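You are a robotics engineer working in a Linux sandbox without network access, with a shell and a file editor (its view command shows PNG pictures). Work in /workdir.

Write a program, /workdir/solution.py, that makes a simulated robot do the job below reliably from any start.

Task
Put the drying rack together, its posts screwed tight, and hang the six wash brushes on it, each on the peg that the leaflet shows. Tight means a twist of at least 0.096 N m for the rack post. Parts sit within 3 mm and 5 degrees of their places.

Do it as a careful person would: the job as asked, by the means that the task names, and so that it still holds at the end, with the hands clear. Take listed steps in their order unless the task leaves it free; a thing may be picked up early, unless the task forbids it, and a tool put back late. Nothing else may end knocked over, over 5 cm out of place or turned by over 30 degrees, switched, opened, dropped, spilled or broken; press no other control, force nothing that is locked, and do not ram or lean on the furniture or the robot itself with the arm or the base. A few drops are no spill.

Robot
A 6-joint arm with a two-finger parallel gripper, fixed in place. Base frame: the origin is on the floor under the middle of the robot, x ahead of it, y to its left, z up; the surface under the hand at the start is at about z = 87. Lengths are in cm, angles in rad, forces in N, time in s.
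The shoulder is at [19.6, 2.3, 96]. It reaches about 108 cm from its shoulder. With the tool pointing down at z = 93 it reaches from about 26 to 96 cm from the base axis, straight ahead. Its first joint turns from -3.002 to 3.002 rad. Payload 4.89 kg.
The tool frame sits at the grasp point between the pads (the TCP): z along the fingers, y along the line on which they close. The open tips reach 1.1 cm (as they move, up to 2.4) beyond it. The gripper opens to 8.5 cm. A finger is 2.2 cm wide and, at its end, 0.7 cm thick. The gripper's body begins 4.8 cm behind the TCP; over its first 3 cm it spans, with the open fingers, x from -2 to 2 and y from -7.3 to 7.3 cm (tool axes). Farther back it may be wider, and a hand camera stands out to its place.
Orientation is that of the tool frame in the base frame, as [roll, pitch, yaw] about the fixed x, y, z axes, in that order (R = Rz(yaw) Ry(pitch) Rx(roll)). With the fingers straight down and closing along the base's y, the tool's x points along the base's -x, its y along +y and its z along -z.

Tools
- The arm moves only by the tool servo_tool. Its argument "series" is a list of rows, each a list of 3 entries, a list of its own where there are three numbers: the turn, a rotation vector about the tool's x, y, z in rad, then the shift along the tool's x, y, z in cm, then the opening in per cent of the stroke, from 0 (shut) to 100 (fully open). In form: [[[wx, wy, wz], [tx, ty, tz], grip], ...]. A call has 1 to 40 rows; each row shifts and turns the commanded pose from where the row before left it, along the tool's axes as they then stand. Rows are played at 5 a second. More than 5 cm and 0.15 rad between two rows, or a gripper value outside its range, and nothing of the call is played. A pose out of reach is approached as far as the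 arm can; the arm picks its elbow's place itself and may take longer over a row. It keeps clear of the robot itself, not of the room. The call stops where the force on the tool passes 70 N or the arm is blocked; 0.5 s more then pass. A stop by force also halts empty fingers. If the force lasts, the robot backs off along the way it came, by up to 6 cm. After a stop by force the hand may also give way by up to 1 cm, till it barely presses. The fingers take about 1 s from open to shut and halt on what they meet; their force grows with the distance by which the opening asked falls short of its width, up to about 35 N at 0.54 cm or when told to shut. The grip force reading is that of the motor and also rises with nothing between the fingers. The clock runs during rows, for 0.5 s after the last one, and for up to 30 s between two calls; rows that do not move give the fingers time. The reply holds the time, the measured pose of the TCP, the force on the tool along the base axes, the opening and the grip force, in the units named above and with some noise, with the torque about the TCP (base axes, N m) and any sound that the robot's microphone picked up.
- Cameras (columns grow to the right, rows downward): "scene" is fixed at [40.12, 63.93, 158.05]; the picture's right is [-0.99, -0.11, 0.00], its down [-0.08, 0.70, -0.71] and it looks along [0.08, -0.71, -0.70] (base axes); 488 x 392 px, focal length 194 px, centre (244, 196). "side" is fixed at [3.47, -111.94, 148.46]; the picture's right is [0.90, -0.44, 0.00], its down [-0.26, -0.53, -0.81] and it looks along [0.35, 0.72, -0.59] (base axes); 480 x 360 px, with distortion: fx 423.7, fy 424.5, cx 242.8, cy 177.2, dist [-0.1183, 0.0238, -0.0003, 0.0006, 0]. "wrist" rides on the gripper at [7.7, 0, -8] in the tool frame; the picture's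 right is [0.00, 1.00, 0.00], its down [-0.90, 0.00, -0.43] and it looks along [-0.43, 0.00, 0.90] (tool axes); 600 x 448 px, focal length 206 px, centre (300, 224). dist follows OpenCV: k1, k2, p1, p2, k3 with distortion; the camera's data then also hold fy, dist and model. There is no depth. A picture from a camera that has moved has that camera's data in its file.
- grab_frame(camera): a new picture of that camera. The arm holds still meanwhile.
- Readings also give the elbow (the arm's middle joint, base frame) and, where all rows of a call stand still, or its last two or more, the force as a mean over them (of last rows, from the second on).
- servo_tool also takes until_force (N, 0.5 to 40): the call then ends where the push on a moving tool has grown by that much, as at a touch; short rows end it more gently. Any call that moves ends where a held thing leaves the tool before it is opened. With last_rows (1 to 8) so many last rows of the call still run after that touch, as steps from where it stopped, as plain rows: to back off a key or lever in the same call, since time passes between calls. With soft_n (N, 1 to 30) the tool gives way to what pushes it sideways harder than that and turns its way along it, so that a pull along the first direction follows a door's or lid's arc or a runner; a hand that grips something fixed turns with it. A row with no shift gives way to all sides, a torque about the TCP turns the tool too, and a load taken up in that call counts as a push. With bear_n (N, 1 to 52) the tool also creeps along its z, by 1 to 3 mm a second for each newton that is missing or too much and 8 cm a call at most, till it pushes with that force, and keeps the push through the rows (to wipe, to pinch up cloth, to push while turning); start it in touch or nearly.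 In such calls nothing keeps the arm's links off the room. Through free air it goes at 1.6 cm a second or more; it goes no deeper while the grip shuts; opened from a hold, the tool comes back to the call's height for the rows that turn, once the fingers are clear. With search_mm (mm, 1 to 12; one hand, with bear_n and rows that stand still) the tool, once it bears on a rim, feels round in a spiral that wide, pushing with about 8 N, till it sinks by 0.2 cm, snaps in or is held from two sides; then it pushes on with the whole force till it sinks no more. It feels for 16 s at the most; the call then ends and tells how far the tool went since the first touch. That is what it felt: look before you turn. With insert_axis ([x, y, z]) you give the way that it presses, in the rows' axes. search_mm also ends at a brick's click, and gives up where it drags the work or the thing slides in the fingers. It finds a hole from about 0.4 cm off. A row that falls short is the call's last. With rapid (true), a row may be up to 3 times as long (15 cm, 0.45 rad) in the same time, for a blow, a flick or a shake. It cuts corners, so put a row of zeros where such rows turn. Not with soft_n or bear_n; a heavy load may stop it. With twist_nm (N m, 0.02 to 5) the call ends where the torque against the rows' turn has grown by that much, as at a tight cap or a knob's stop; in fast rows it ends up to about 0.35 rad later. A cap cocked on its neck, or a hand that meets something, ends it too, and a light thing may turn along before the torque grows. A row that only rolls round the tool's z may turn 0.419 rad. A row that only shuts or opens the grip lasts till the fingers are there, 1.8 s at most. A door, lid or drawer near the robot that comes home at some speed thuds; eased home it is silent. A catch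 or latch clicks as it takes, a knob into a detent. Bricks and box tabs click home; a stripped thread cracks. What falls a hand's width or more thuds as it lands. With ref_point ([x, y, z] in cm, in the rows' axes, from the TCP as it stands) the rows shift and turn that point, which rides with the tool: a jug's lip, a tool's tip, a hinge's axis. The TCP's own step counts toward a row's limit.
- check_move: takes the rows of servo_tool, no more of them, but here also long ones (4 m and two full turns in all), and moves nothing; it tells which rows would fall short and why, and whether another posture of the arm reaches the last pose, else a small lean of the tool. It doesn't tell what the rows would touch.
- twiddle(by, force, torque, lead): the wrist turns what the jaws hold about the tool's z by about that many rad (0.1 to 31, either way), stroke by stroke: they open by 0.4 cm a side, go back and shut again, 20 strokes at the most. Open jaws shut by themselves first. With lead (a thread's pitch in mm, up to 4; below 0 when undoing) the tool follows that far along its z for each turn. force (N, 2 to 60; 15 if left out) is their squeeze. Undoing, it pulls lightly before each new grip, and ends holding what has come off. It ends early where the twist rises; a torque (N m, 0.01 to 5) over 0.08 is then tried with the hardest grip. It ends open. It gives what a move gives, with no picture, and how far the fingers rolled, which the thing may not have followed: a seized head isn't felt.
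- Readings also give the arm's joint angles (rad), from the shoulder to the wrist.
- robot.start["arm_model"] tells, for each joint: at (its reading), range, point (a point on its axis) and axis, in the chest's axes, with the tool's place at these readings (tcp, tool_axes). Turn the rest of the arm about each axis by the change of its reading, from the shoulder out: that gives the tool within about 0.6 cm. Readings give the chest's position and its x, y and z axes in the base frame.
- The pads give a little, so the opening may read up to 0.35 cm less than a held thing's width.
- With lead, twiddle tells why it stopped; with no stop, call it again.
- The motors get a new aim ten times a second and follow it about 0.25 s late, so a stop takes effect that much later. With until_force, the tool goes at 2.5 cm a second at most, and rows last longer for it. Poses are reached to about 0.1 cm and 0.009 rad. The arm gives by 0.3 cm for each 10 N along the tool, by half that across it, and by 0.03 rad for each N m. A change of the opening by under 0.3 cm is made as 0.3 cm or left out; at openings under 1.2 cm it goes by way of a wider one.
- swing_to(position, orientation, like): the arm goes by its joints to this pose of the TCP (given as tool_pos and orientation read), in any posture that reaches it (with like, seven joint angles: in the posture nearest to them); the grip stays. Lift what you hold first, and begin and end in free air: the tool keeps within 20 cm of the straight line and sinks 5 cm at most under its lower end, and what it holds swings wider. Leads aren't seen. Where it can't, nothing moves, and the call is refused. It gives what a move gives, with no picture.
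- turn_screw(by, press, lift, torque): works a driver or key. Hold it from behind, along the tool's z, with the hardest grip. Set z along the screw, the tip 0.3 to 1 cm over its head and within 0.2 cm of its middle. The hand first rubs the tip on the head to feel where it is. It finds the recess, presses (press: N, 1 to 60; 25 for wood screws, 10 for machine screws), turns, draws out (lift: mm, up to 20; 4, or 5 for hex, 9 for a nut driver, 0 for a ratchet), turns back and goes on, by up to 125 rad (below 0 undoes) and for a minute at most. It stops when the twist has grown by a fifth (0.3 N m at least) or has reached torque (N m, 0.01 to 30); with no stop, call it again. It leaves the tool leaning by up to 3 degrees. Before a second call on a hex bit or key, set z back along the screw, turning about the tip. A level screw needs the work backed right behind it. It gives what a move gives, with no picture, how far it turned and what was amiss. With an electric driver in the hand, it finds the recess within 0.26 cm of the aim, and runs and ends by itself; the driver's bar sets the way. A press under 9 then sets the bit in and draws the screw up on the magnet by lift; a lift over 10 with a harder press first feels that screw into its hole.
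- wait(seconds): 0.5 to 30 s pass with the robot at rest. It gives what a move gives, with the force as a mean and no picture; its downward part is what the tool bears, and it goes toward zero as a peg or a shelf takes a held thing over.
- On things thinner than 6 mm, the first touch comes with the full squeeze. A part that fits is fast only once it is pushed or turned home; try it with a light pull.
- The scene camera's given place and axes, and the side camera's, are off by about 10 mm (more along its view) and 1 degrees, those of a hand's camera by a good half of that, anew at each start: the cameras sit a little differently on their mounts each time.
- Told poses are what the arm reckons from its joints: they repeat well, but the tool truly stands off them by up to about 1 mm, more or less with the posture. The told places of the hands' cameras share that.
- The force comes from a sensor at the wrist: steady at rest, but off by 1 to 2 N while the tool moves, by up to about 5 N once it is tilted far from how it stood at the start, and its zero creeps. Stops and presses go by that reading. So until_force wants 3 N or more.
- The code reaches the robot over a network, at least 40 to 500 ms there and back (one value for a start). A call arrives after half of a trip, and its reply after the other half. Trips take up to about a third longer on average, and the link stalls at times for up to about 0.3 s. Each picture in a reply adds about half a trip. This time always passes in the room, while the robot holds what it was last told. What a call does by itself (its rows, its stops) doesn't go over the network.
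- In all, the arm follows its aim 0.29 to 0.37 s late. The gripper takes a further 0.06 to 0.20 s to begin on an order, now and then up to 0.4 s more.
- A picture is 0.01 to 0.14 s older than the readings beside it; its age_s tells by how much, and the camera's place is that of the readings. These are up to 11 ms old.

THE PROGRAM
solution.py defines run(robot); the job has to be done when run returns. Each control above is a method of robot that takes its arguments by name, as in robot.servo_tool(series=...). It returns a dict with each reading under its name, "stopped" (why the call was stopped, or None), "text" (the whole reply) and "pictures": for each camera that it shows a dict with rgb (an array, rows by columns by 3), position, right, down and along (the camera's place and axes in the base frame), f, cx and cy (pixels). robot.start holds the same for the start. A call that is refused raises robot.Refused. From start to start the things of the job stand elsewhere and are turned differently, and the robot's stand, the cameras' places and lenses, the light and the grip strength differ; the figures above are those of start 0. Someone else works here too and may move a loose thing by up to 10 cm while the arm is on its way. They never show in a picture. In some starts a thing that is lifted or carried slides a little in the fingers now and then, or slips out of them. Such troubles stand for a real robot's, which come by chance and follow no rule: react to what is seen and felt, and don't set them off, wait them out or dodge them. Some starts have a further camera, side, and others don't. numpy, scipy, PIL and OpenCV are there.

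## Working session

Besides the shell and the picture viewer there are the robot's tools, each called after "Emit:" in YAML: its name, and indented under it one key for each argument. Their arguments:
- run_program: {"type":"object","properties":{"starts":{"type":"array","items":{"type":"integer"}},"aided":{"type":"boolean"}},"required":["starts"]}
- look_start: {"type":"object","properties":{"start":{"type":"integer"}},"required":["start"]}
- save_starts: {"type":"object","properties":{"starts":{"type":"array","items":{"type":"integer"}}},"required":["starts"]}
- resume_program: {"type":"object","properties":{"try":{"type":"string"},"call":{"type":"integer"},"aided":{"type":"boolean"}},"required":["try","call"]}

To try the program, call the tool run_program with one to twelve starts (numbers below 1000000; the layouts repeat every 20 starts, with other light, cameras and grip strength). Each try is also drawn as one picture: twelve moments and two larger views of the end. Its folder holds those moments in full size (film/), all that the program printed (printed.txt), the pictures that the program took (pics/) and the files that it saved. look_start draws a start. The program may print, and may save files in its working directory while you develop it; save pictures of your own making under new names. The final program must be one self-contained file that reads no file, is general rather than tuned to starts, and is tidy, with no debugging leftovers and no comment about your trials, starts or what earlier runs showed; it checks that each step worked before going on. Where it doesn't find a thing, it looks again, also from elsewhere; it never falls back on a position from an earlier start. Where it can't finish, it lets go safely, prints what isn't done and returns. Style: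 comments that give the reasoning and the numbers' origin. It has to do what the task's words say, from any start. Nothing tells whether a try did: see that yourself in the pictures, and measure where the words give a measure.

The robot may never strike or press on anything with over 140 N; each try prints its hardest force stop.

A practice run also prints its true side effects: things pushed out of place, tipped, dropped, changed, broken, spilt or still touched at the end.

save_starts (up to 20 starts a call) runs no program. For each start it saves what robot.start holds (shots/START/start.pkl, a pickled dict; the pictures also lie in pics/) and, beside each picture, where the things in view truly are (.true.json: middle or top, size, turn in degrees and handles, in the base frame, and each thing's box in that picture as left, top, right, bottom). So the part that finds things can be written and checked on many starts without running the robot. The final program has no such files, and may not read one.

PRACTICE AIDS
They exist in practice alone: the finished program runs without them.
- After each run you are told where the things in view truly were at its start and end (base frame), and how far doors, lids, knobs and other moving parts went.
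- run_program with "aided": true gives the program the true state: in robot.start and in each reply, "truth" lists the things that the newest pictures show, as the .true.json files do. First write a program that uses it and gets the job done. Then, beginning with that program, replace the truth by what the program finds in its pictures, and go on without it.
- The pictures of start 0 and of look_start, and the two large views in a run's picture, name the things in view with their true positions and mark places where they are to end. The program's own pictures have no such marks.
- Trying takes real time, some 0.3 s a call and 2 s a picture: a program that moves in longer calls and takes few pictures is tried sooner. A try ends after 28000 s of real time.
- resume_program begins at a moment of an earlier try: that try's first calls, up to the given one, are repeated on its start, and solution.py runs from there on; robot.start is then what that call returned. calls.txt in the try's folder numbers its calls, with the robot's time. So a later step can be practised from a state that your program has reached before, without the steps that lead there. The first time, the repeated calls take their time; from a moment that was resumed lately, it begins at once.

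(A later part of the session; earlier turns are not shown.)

```bash
cd /workdir && cat src/f_bench.py
```

```text
# ---------------------------------------------------------------------------------------------
# The bench: what is known to be where, how to get about, and how to look for things.
# ---------------------------------------------------------------------------------------------
# A doubt of a pose is four numbers: sideways and up in cm, tilt and turn in rad. One view tells
# little about depth, so a thing whose height is known is fitted in its plane only.
IN_PLANE = (0.4, 0.0, 0.0, 0.04)
TABLE = 87.0  # the height that the task gives; a touch finds it exactly


def raised(T, height):
    return shift(z=height) @ T


class Thing:
    def __init__(self, part):
        self.part = part
        self.T = None  # where it was last seen
        self.lost = True  # it isn't known to be there now
        self.seat = None  # its pose in the base's axes, once it is seen in its place
        self.tight = False  # of a post: the twist was felt
        self.tried = []  # the grips that have been tried on it
        self.missed = []  # the places on it where the fingers have failed since it was last held

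    @property
    def middle(self):
        return apply(self.T, self.part.middle)


class Bench:
    def __init__(self, robot):
        self.robot, self.arm = robot, Arm(robot)
        self.lens = None
        self.base, self.rail, self.holder = Thing(BASE), Thing(RAIL), Thing(HOLDER)
        self.dishes, self.posts = [Thing(DISH), Thing(DISH)], [Thing(POST), Thing(POST)]
        self.brushes = [Thing(part) for part in BRUSHES]
        self.things = [self.base, *self.posts, self.holder, *self.dishes, self.rail, *self.brushes]
        self.flat = [*self.dishes, self.rail, *self.brushes]  # these are long in x, and can land on edge
        self.held = self.grip = self.hold = None  # the thing in the hand, and the tool in its axes
        self.rest_bars = {}
        self.forget_desk()

    def forget_desk(self):
        """Until the desk is found, the whole table counts as filled to the leaflet's height, 26.5 cm."""
        self.desk, self.base.lost = shift(z=TABLE), True
        self.fixtures = [block((-200, -200, -50), (200, 200, 27.5), self.desk)]

    @property
    def table(self):
        return self.desk[2, 3]

    def on_table(self, T):
        return level(*T[:2, 3], self.table, heading(T))

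    def inward(self, place):
        """The heading from a place to the arm's foot: the camera's easiest side."""
        return bearing(self.arm.chain.foot[:2] - place[:2])

    def outward(self, place, angle):
        """The turn that leans the fingers at a place away from the foot, and so brings the wrist nearer."""
        return spin(apply(spin(Z, self.inward(place)), Y), angle)

    def from_front(self, place):
        """The side, counted from the inward one, that is the desk's front."""
        return wrap(heading(self.desk) - np.pi / 2 - self.inward(place))

    # Getting about.

    def blocks(self, *without):
        return [one for thing in self.things if thing.T is not None and thing not in without
                for one in thing.part.blocks(thing.T)]

    def room(self, *without, width=None, loaded=True):
        """The room without some things; leaving out the base leaves out what sits on it."""
        if self.base in without:
            without += tuple(thing for thing in self.things if thing.seat is not None)
        load = frame_points(self.held.part.blocks(inv(self.hold))) if self.held and loaded else None
        blocks = self.fixtures + sum(self.rest_bars.values(), []) + self.blocks(self.held, *without)
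        return Room(self.arm, blocks, load, width)

    def way_to(self, goal):
        foot = self.arm.chain.foot
        middle = bearing(goal[:3, 3] + self.arm.aim[:3, 3] - 2 * foot)
        # Stations: before the base and its left end, at an easy reach, and before either end of the way.
        stations = [*apply(self.desk, [(0, -12, 0), (-12, -8, 0)])[:, :2],
                    foot[:2] + 50 * np.array([np.cos(middle), np.sin(middle)]),
                    *(T[:2, 3] - 12 * self.desk[:2, 1] for T in (self.arm.aim, goal))]
        return self.room().path(self.arm.aim, goal, self.table + np.array([6, 8, 11, 15, 20, 25, 31]), stations)

    def travel(self, goal, **pace):
        way = self.way_to(goal)
        if way is None:
            raise Trouble("no clear way leads to %s" % np.round(goal[:3, 3]))
        self.arm.go(*way, **pace)

    # Looking.

    def snap(self):
        picture = self.robot.grab_frame(camera="wrist")["pictures"]["wrist"]
        if self.lens is None:
            self.lens = Lens(inv(self.arm.T) @ told_camera(picture))
        # The picture's axes are given more finely than the tool's angles.
        hand = pose(self.arm.T[:3, 3], (told_camera(picture) @ inv(self.lens.told))[:3, :3])
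        if self.held:
            self.held.T = hand @ inv(self.hold)
        return View(picture, hand, self.arm.width, self.lens)

    def view_from(self, goal):
        """A view from this pose, or from as near to it as an empty hand gets. None if no way leads there."""
        way = self.way_to(goal)
        if way is None:
            return None
        try:
            self.arm.go(*way)
        except Trouble:
            if self.held:
                raise
        return self.snap()

    def look(self, target, distance, sides, tilt=0.0, most=1):
        """Views of a place from the first `most` of these sides that the arm can get to. The
        sides count from the inward one; where the arm is too short, the hand leans outward."""
        views, inward = [], self.inward(target)
        for side in sides:
            room = self.room()
            turns = (self.outward(target, away) @ hand_turn(inward + side, tilt) for away in (0.0, 0.2, 0.4, 0.6))
            poses = (gaze(self.lens.mount, target, turn, distance) for turn in turns)
            taken = (self.view_from(T) for T in poses if room.gap(T, raised(T, -2)) > 2.0)
            views += itertools.islice(filter(None, taken), 1)
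            if len(views) == most:
                break
        return views

    def measure(self, thing, T, views, doubt, pivot=None):
        """Fit a thing near T. The doubt holds about its middle, or, as six numbers, in the axes
        of a given pivot. The posts and the rail, once seated, count as part of the base."""
        part = thing.part
        if pivot is None:
            pivot, doubt = pose(part.middle, T[:3, :3].T), np.array(doubt)[[0, 0, 1, 2, 2, 3]]
        places = {other: other.T for other in self.things if not other.lost or other is self.base}
        places.update({other: T @ other.seat for other in self.things if thing is self.base and other.seat is not None})
        places[thing] = T
        joined = [other for other in (*self.posts, self.rail) if thing is self.base and other.seat is not None]
        pairs = []
        for piece in [thing] + joined:
            edges = Edges(moved(inv(T @ pivot) @ places[piece], piece.part.edges.table))
            screens = sum((other.part.blocks(place) for other, place in places.items() if other is not piece), [])
            pairs += [(edges, view.behind(screens)) for view in views]
        found = fit(pairs, T @ pivot, doubt)
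        found.T = found.T @ inv(pivot)
        paint = apply(found.T, part.paint)
        agree = [one for _, view in pairs[:len(views)]
                 for one in part.likeness(tone(view.colours(paint)) - view.wood)[view.shows(paint)]]
        found.likeness = np.sum(agree) / max(len(agree), 4)
        return found

    def follow(self, thing, views, guesses, pivot=None):
        """Fit a thing from pairs of a pose and a doubt, the likeliest first. A later one counts only if it
        fits clearly better: the fits of a thing that stood still differ by up to 0.07, or a few points."""
        best = None
        for T, doubt in guesses:
            found = self.measure(thing, T, views, doubt, pivot)
            if best is None or (found.score > best.score + 0.08 and found.hits > best.hits + 6):
                best = found
        return best

    def settle(self, thing, T):
        """Note where a thing is. What sits on the base goes with it, and a brush that lies at
        the rest's height tells where the rest's bars are."""
        thing.T, thing.lost = T, False
        for other in self.things:
            if thing is self.base and other.seat is not None:
                other.T = T @ other.seat
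        if thing in self.brushes and lean(T) < 0.03 and abs(T[2, 3] - self.table - ON_REST) < 0.15:
            self.rest_bars.setdefault(thing, [block(low, high, T) for low, high in REST_BARS])

    def plausible(self, thing, T):
        """On the desk, not one of the leaflet's drawings, and not in the place of its twin."""
        middle = apply(T, thing.part.middle)
        x, y, _ = apply(inv(self.desk), middle)
        twins = [other for other in self.things if other.part is thing.part and other is not thing and not other.lost]
        return (-55 < x < 35 and -35 < y < (5.5 if abs(x) < 18 else 28)
                and all(norm((twin.middle - middle)[:2]) > 1.7 for twin in twins))

    def spot(self, thing, views, centre, half, rests, doubt=IN_PLANE):
        """The fits that a search of these views leads to, best first. A rest of None is upright."""
        fits = []
        for rest in rests:
            if rest is None:
                places = search_standing(0.99, self.table + 4, self.table + 16, views, centre, half)
                guesses = [shift(x, y, self.table + HOLDER_TOP) for x, y in places]
            else:
                guesses = search_lying(thing.part, raised(rest, self.table), views, centre, half)
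            guesses = [T for T in guesses if self.plausible(thing, T)][:6]
            fits += [self.measure(thing, T, views, doubt) for T in guesses]
        return sorted((found for found in fits if self.plausible(thing, found.T)), key=lambda found: -found.merit)

    # Finding the desk, and the camera's true place.

    def sight_base(self, view, centre, half):
        """The base as one view shows it, while the camera's place is still in doubt."""
        guesses = search_lying(BASE, shift(z=self.table), [view], centre, half)[:4]
        fits = []
        for T in guesses + [self.base.T] * (not self.base.lost):
            T = self.measure(self.base, T, [view], (1.2, 2.0, 0.015, 0.03)).T
            fits.append(self.measure(self.base, T, [view], (0.1, 0.1, 0.1, 0.01, 0.01, 0.01), np.eye(4)))
        return max([found for found in fits if found.count > 200], key=lambda found: found.merit, default=Fit(None))

    def sweep(self, direction):
        """A view outward from 50 cm off the foot, high over whatever stands on the table."""
        place = self.arm.chain.foot * (1, 1, 0) + (50 * np.cos(direction), 50 * np.sin(direction), self.table + 31)
        return self.view_from(pose(place) @ hand_turn(direction + np.pi, -0.35))

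    def find_desk(self):
        foot = self.arm.chain.foot
        swing = PAST_MAST - self.arm.reply["joint angles"][0]
        if swing > 0:  # with its elbow caught behind the mast, the arm can't rise
            self.arm.go(pose(foot) @ spin(Z, swing) @ pose(-foot) @ self.arm.T)
        first = bearing(self.arm.T[:3, 3] - foot)
        self.base.lost = True
        for swing in (0.0, 0.5, -0.5, 1.0, -1.0, 1.5, -1.5, 2.0, -2.0):
            view = self.sweep(first + swing)
            if view is None:
                continue
            eye, along = view.camera[:3, 3], view.camera[:3, 2]
            found = self.sight_base(view, eye + along * (self.table - eye[2]) / along[2], 45)
            if found.merit > 0.45:
                view = self.sweep(bearing(found.T[:3, 3] - foot)) or view
                found = self.sight_base(view, found.T[:3, 3], 20)
            if found.merit > 0.55:
                break
        else:
            raise Trouble("the rack's base is nowhere to be seen")
        self.set_desk(self.on_table(found.T))
        self.calibrate_camera()

    def set_desk(self, T):
        """The desk's axes are those of the base as first found, at T, with y away from the robot.
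        Box in the table, the wall and the leaflet, which leans back at 53 degrees from just behind
        the base. Until the survey, all to the left of the base counts as high as a post."""
        self.settle(self.base, T)
        self.desk = desk = T if apply(inv(T), self.arm.chain.foot)[1] < 0 else T @ spin(Z, np.pi)
        self.fixtures = [block((-200, -32, -50), (200, 40, 0), desk), block((-200, 28, 0), (200, 60, 100), desk),
                         block((-27, 0, -20), (27, 36, 0), desk @ shift(y=6) @ spin(X, np.radians(53))),
                         block((-55, -14, 0), (-16, 30, 20.5), desk)]

    def calibrate_camera(self):
        """Sight the base from several sides, tilts and distances; from afar first, as the
        camera's error may put the base 3 cm from where it seems to be."""
        base, views = self.base, []
        for distance, tilt, sides, most in ((32, 0.0, (0, 1.6, -1.6, 0.9, -0.9), 3), (28, 0.45, (0.3, -0.8, 1.2), 1),
                                            (18, 0.0, (-1.2, 1.2, 0, 2.0, -2.0), 2), (18, 0.45, (0.8, -0.5, 0), 1),
                                            (20, -0.25, (0, 0.8, -0.8), 1)):
            new = self.look(base.middle - 3 * self.desk[:3, 1], distance, sides, tilt, most)
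            sightings = [(view, self.sight_base(view, base.middle, 16)) for view in new]
            sightings = self.sight_again(views, 0.4) + [pair for pair in sightings if pair[1].merit > 0.55]
            views = [view for view, _ in sightings]
            if len(sightings) >= 2:
                last = sightings[-1][1].T
                self.settle(base, calibrate(self.lens, level(*last[:2, 3], base.T[2, 3], heading(last)), sightings)[0])
                self.desk = raised(self.desk, base.T[2, 3] - self.table)
        self.lens.doubt_px = 4
        sightings = self.sight_again(views, 0.2)
        T, agreeing = calibrate(self.lens, base.T, sightings) if len(sightings) >= 5 else (None, 0)
        if agreeing < 5:
            self.lens = Lens(self.lens.told)
            self.sweep(bearing(self.arm.T[:3, 3] - self.arm.chain.foot))  # back up over everything, to begin anew
            self.forget_desk()
            raise Trouble("only %d views of the base agree" % agreeing)
        self.set_desk(T)
        # The views leave the height in doubt by 0.2 cm, and with it the camera's own; a touch doesn't.
        self.set_desk(calibrate(self.lens, raised(T, self.touch_base()), sightings, 0.01)[0])

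    def sight_again(self, views, doubt):
        fits = [fit([(BASE.edges, view)], self.base.T, np.repeat([doubt, doubt / 40], 3)) for view in views]
        return [(view, found) for view, found in zip(views, fits) if found.merit > 0.55]

    def touch_base(self):
        """How much higher than it looks a light touch finds the base's top, between the studs."""
        tips = tip_reach(self.arm.fingers(1.4))
        place = apply(self.base.T, (0, STUDS[0][1], BASE_TOP + tips))
        room, poses = self.room(), (pose(place) @ hand_turn(self.inward(place) + side) for side in ROUND)
        at = next((T for T in poses if room.gap(raised(T, 1.5), raised(T, 4)) > 1.0), None)
        if at is None:
            return 0.0
        self.travel(raised(at, 1.5))
        touched = self.arm.feel(raised(at, -0.8), 4.0, stride=0.15)
        higher = self.arm.T[2, 3] - at[2, 3]
        self.arm.go(raised(at, 4))
        if not touched or higher > 0.7:
            raise Trouble("the base's top is not felt where it is seen")
        return higher

    # Finding the things.

    def overview(self, side=0.0):
        """Views of the desk's middle and of its left, from 40 cm and from the front."""
        views = []
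        for place, swing in (((-2, -10, 0), 0.0), ((-26, -8, 0), 0.0), ((-18, -6, 0), -1.0)):
            target = apply(self.desk, place)
            front = self.from_front(target) + swing + side
            views += self.look(target, 40, (front, front + 0.5, front - 0.5, 0.0))
        return views

    def review(self, views, centre, half):
        """Check the loose things that these views show, and search them for those that are missing."""
        loose = [thing for thing in self.things if thing.seat is None and thing not in (self.base, self.held)]
        for thing in loose:
            if not thing.lost:
                found = self.measure(thing, thing.T, views, IN_PLANE)
                thing.lost = found.count > 100 and not found.good
        for thing in loose:
            if thing.lost:
                rest = None if thing in self.posts else shift(z=ON_REST) if thing in self.brushes else np.eye(4)
                fits = self.spot(thing, views, centre, half, [rest])
                if fits and fits[0].merit > 0.52:
                    self.settle(thing, fits[0].T)

    def survey(self):
        self.review(self.overview(), apply(self.desk, (-12, -8, 0)), 36)
        for post in self.posts:
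            if post.lost:
                self.find(post)
        # Behind the posts, 6 cm or more from them, stands a jar that is 18 cm high.
        behind = max(apply(inv(self.desk), post.middle)[1] for post in self.posts) + 5.0
        self.fixtures[-1] = block((-55, behind, 0), (-22, 30, 18.2), self.desk)
        for twins in (self.dishes, self.posts):
            twins.sort(key=lambda thing: np.inf if thing.lost else thing.middle @ self.desk[:3, 0])

    def find(self, thing):
        """Look for a thing that may not be where it was: first round there, then all over the desk."""
        part = thing.part
        rests = [raised(rest, z) for rest in part.rests for z in (0.0, 1.3)] + [None] * (part is POST)
        for attempt in range(4):
            if attempt % 2 == 0 and thing.T is not None:
                centre, half = np.r_[thing.middle[:2], self.table], 22
                views = self.look(centre, 34, np.array([0.8, -0.8, 0, 0.4, -0.4]) + 0.3 * attempt, -0.1, 2)
            else:
                centre, half = apply(self.desk, (-10, -5, 0)), 42
                views = self.overview(0.35 * (attempt - 1))
            if not views:
                continue
            fits = []
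            if thing.T is not None:
                fits = [self.follow(thing, views, [(thing.T, (far, far, 0.1 * far, 0.1 * far)) for far in (0.5, 1.2)])]
            if not fits or fits[0].merit < 0.58:
                fits += self.spot(thing, views, centre, half, rests, (0.6, 0.8, 0.1, 0.05))
            guesses = [found.T for found in sorted(fits, key=lambda found: -found.merit) if found.merit > 0.2]
            for _ in range(2):
                if not guesses:
                    break
                thing.T = guesses[0]
                near = [norm(apply(T, part.middle) - thing.middle) < 6 for T in guesses]
                tilt = -0.25 if thing.middle[2] < self.table + 5 else -0.5
                close = self.look(thing.middle, 22, (0.8, -0.8, 0, 1.6, -1.6), tilt, 2) or views
                found = self.tumbled(thing, list(itertools.compress(guesses, near))[:3], views, close)
                if found.merit > 0.5:
                    self.settle(thing, self.levelled(thing, found, close).T)
                    return self.review(views, centre, half)
                guesses = [T for T, tried in zip(guesses, near) if not tried]
        raise Missing("the %s is nowhere to be seen" % part.name)

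    def tumbled(self, thing, guesses, views, close):
        """Fit a thing that may have fallen on or against something: as guessed, and unless that
        fits well, also rolled and pitched."""
        best, middle = Fit(None), pose(thing.part.middle)
        for pitch, roll in itertools.product((0, 0.3, -0.3), (0, 0.5, -0.5, 1.0, -1.0)):
            for T in guesses:
                start = T @ middle @ spin(Y, pitch) @ spin(X, roll) @ inv(middle)
                found = self.measure(thing, start, views + close, (0.5, 0.8, 0.2, 0.05))
                found = self.measure(thing, found.T, close, (0.2, 0.2, 0.05, 0.02))
                if found.merit > best.merit + 0.03:
                    best = found
            if best.merit > 0.62 or thing not in self.flat:
                break
        return best

    def levelled(self, thing, found, views):
        """The same fit with the thing lying flat or standing upright, unless that fits worse."""
        if thing is self.base and found.T[2, 3] < self.table + 0.35:  # on a dish it would be 0.65 higher
            return Fit(self.on_table(found.T))
        middle = pose(apply(found.T, thing.part.middle))
        for rest in [np.eye(4), *thing.part.rests]:
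            up = found.T[:3, :3] @ rest[2, :3]
            if up[2] > 0.97:
                T = middle @ spin(unit(np.cross(up, Z)), np.arccos(min(up[2], 1))) @ inv(middle) @ found.T
                flat = self.measure(thing, T, views, (0.15, 0.15, 0.0, 0.02))
                if flat.merit > found.merit - 0.03:
                    return flat
        return found
```

Emit:
run_program:
  starts: [387,411]
  aided: true

```text
start 387: the program ran to its end; ended at 759 s after 286 calls; force stops 0; side effects: none; picture: runs/066_start387/film.png
truly, at the start (base frame, cm): drying rack base middle [49.3, -67.3, 88.6], turned -91.0 degrees; drip dish middle [36.3, -58.5, 87.8], turned -92.0 degrees; drip dish middle [38.9, -76.2, 87.8], turned -79.0 degrees; peg rail middle [28.8, -64.6, 87.8], turned -88.0 degrees; red wash brush middle [36.6, -39.0, 88.5], turned -87.0 degrees; yellow wash brush middle [36.3, -26.7, 88.5], turned -87.0 degrees; green wash brush middle [37.4, -47.2, 88.5], turned -87.0 degrees; blue wash brush middle [36.9, -30.8, 88.5], turned -87.0 degrees; white wash brush middle [37.6, -43.1, 88.5], turned -87.0 degrees; black wash brush middle [37.4, -34.9, 88.5], turned -87.0 degrees; rack post middle [50.9, -34.5, 97.6], turned -83.0 degrees; rack post middle [51.7, -40.9, 97.6], turned -83.0 degrees; lid middle [62.0, -34.0, 103.7], turned 180.0 degrees; glass storage jar middle [62.0, -34.0, 95.2], turned 180.0 degrees; post holder middle [51.3, -37.7, 88.1], turned -83.0 degrees; brush rest middle [37.7, -36.9, 87.6], turned -87.0 degrees
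truly, at the end (base frame, cm): drying rack base middle [44.5, -64.3, 88.6], turned -92.0 degrees; drip dish middle [42.9, -58.5, 89.1], turned -92.0 degrees; drip dish middle [42.6, -70.0, 89.1], turned -92.0 degrees; peg rail middle [45.4, -64.4, 106.6], turned -92.0 degrees; red wash brush middle [44.4, -54.8, 99.6], turned -92.0 degrees; yellow wash brush middle [44.2, -58.6, 99.9], turned -92.0 degrees; green wash brush middle [44.2, -62.4, 100.0], turned -92.0 degrees; blue wash brush middle [44.2, -66.3, 100.2], turned -92.0 degrees; white wash brush middle [44.1, -70.0, 100.4], turned -92.0 degrees; black wash brush middle [43.6, -73.8, 100.6], turned -93.0 degrees; rack post middle [47.2, -56.8, 98.4], turned 104.0 degrees; rack post middle [46.8, -72.0, 98.4], turned 104.0 degrees; drying rack leaflet middle [66.8, -63.2, 100.3], turned -91.0 degrees; brush rest middle [37.7, -36.9, 87.6], turned -87.0 degrees; dropper middle [40.0, -88.0, 87.7], turned -160.0 degrees; post holder middle [51.3, -37.7, 88.1], turned -83.0 degrees
truly, parts that move: art cupboard drawer slides from 0 (shut) to 445 (open) mm: 0 at the start, 0 to 0 on the way, 0 at the end
te brush v[85] s0.66 l0.98 n177 step [ 0.123 -0.049  0.032  0.001 -0.015  0.006] mid [ 43.901 -70.115 100.654]
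      fit white brush v[86] s0.76 l0.92 n216 step [ 0.198 -0.098 -0.303  0.023  0.012 -0.007] mid [ 44.081 -70.095 100.729]
      fit black brush v[85] s0.76 l0.45 n189 step [-0.192 -0.039 -0.112 -0.003  0.    -0.001] mid [ 43.853 -73.864 100.538]
      fit black brush v[86] s0.68 l0.34 n239 step [-0.163 -0.338 -0.161  0.008 -0.002  0.006] mid [ 43.907 -74.205 100.568]
The rack is built, and the brushes hang on it.
                                                                                                                                                                                                                                                                                                                                                                                                                                                                                                                                                                                                                                                                                                                                                                                                                                                                                                                                                                                                                                                                                                                                                                                                                                                                                                                                                                                                                                                                                                                                                                                                                                                                                                                                                                                                                                                                                                                                                                            
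#194 green brush: the green brush has to be taken another way
cpu 85

start 411: the program ran to its end; ended at 751 s after 280 calls; force stops 0; side effects: none; picture: runs/066_start411/film.png
truly, at the start (base frame, cm): drying rack base middle [78.8, -24.4, 88.6], turned 97.0 degrees; drip dish middle [67.7, -20.5, 87.8], turned -87.0 degrees; drip dish middle [67.6, -36.3, 87.8], turned -90.0 degrees; peg rail middle [57.9, -25.9, 87.8], turned -100.0 degrees; red wash brush middle [60.5, 0.9, 88.5], turned -84.0 degrees; yellow wash brush middle [59.5, 13.2, 88.5], turned -84.0 degrees; green wash brush middle [61.7, -7.2, 88.5], turned -84.0 degrees; blue wash brush middle [60.3, 9.1, 88.5], turned -84.0 degrees; white wash brush middle [61.7, -3.1, 88.5], turned -84.0 degrees; black wash brush middle [61.1, 5.1, 88.5], turned -84.0 degrees; rack post middle [76.3, 3.3, 97.6], turned -94.0 degrees; rack post middle [75.9, -3.1, 97.6], turned -94.0 degrees; brush rest middle [61.5, 3.1, 87.6], turned -84.0 degrees
truly, at the end (base frame, cm): drying rack base middle [78.2, -24.4, 88.6], turned -83.0 degrees; drip dish middle [75.8, -18.8, 89.1], turned -83.0 degrees; drip dish middle [77.3, -30.3, 89.1], turned -83.0 degrees; peg rail middle [79.1, -24.3, 106.6], turned -83.0 degrees; red wash brush middle [76.6, -15.0, 99.6], turned -84.0 degrees; yellow wash brush middle [77.2, -18.8, 99.8], turned -83.0 degrees; green wash brush middle [77.6, -22.6, 100.0], turned -83.0 degrees; blue wash brush middle [78.1, -26.3, 100.2], turned -83.0 degrees; white wash brush middle [78.6, -30.2, 100.4], turned -83.0 degrees; black wash brush middle [79.0, -33.9, 100.6], turned -83.0 degrees; rack post middle [79.8, -16.5, 98.4], turned 95.0 degrees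; rack post middle [81.6, -31.6, 98.4], turned 94.0 degrees; drying rack leaflet middle [97.3, -26.5, 100.3], turned -90.0 degrees; post holder middle [76.1, 0.1, 88.1], turned -94.0 degrees; lid middle [92.0, 6.0, 103.7], turned -180.0 degrees; dropper middle [70.0, -48.0, 87.7], turned -160.0 degrees
truly, parts that move: art cupboard drawer slides from 0 (shut) to 445 (open) mm: 0 at the start, 0 to 0 on the way, 0 at the end
07 -0.006 -0.008] mid [ 78.456 -26.469 100.107]
      fit white brush v[82] s0.66 l0.84 n181 step [ 0.096  0.055  0.135  0.006 -0.03   0.028] mid [ 78.537 -30.211 100.601]
      fit white brush v[83] s0.75 l0.69 n267 step [-0.003  0.036 -0.034  0.015 -0.019  0.023] mid [ 78.64  -30.183 100.499]
      fit black brush v[82] s0.74 l0.45 n191 step [-0.138  0.005 -0.149 -0.002 -0.019  0.005] mid [ 79.22  -33.867 100.563]
      fit black brush v[83] s0.72 l0.28 n240 step [-0.094 -0.298 -0.278  0.007 -0.009  0.007] mid [ 79.33  -34.167 100.606]
The rack is built, and the brushes hang on it.
                                                                                                                                                                                                                                                                                                                                                                                                                                                                                                                                                                                                                                                                                                                                                                                                                                                                                                                                                                                                                                                                                                                                                                                                                                                                                                                                                                                                                              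                                                                                                                                                                                                                                                                                                                                                                                                                                                                                                                                              

cpu 86
```

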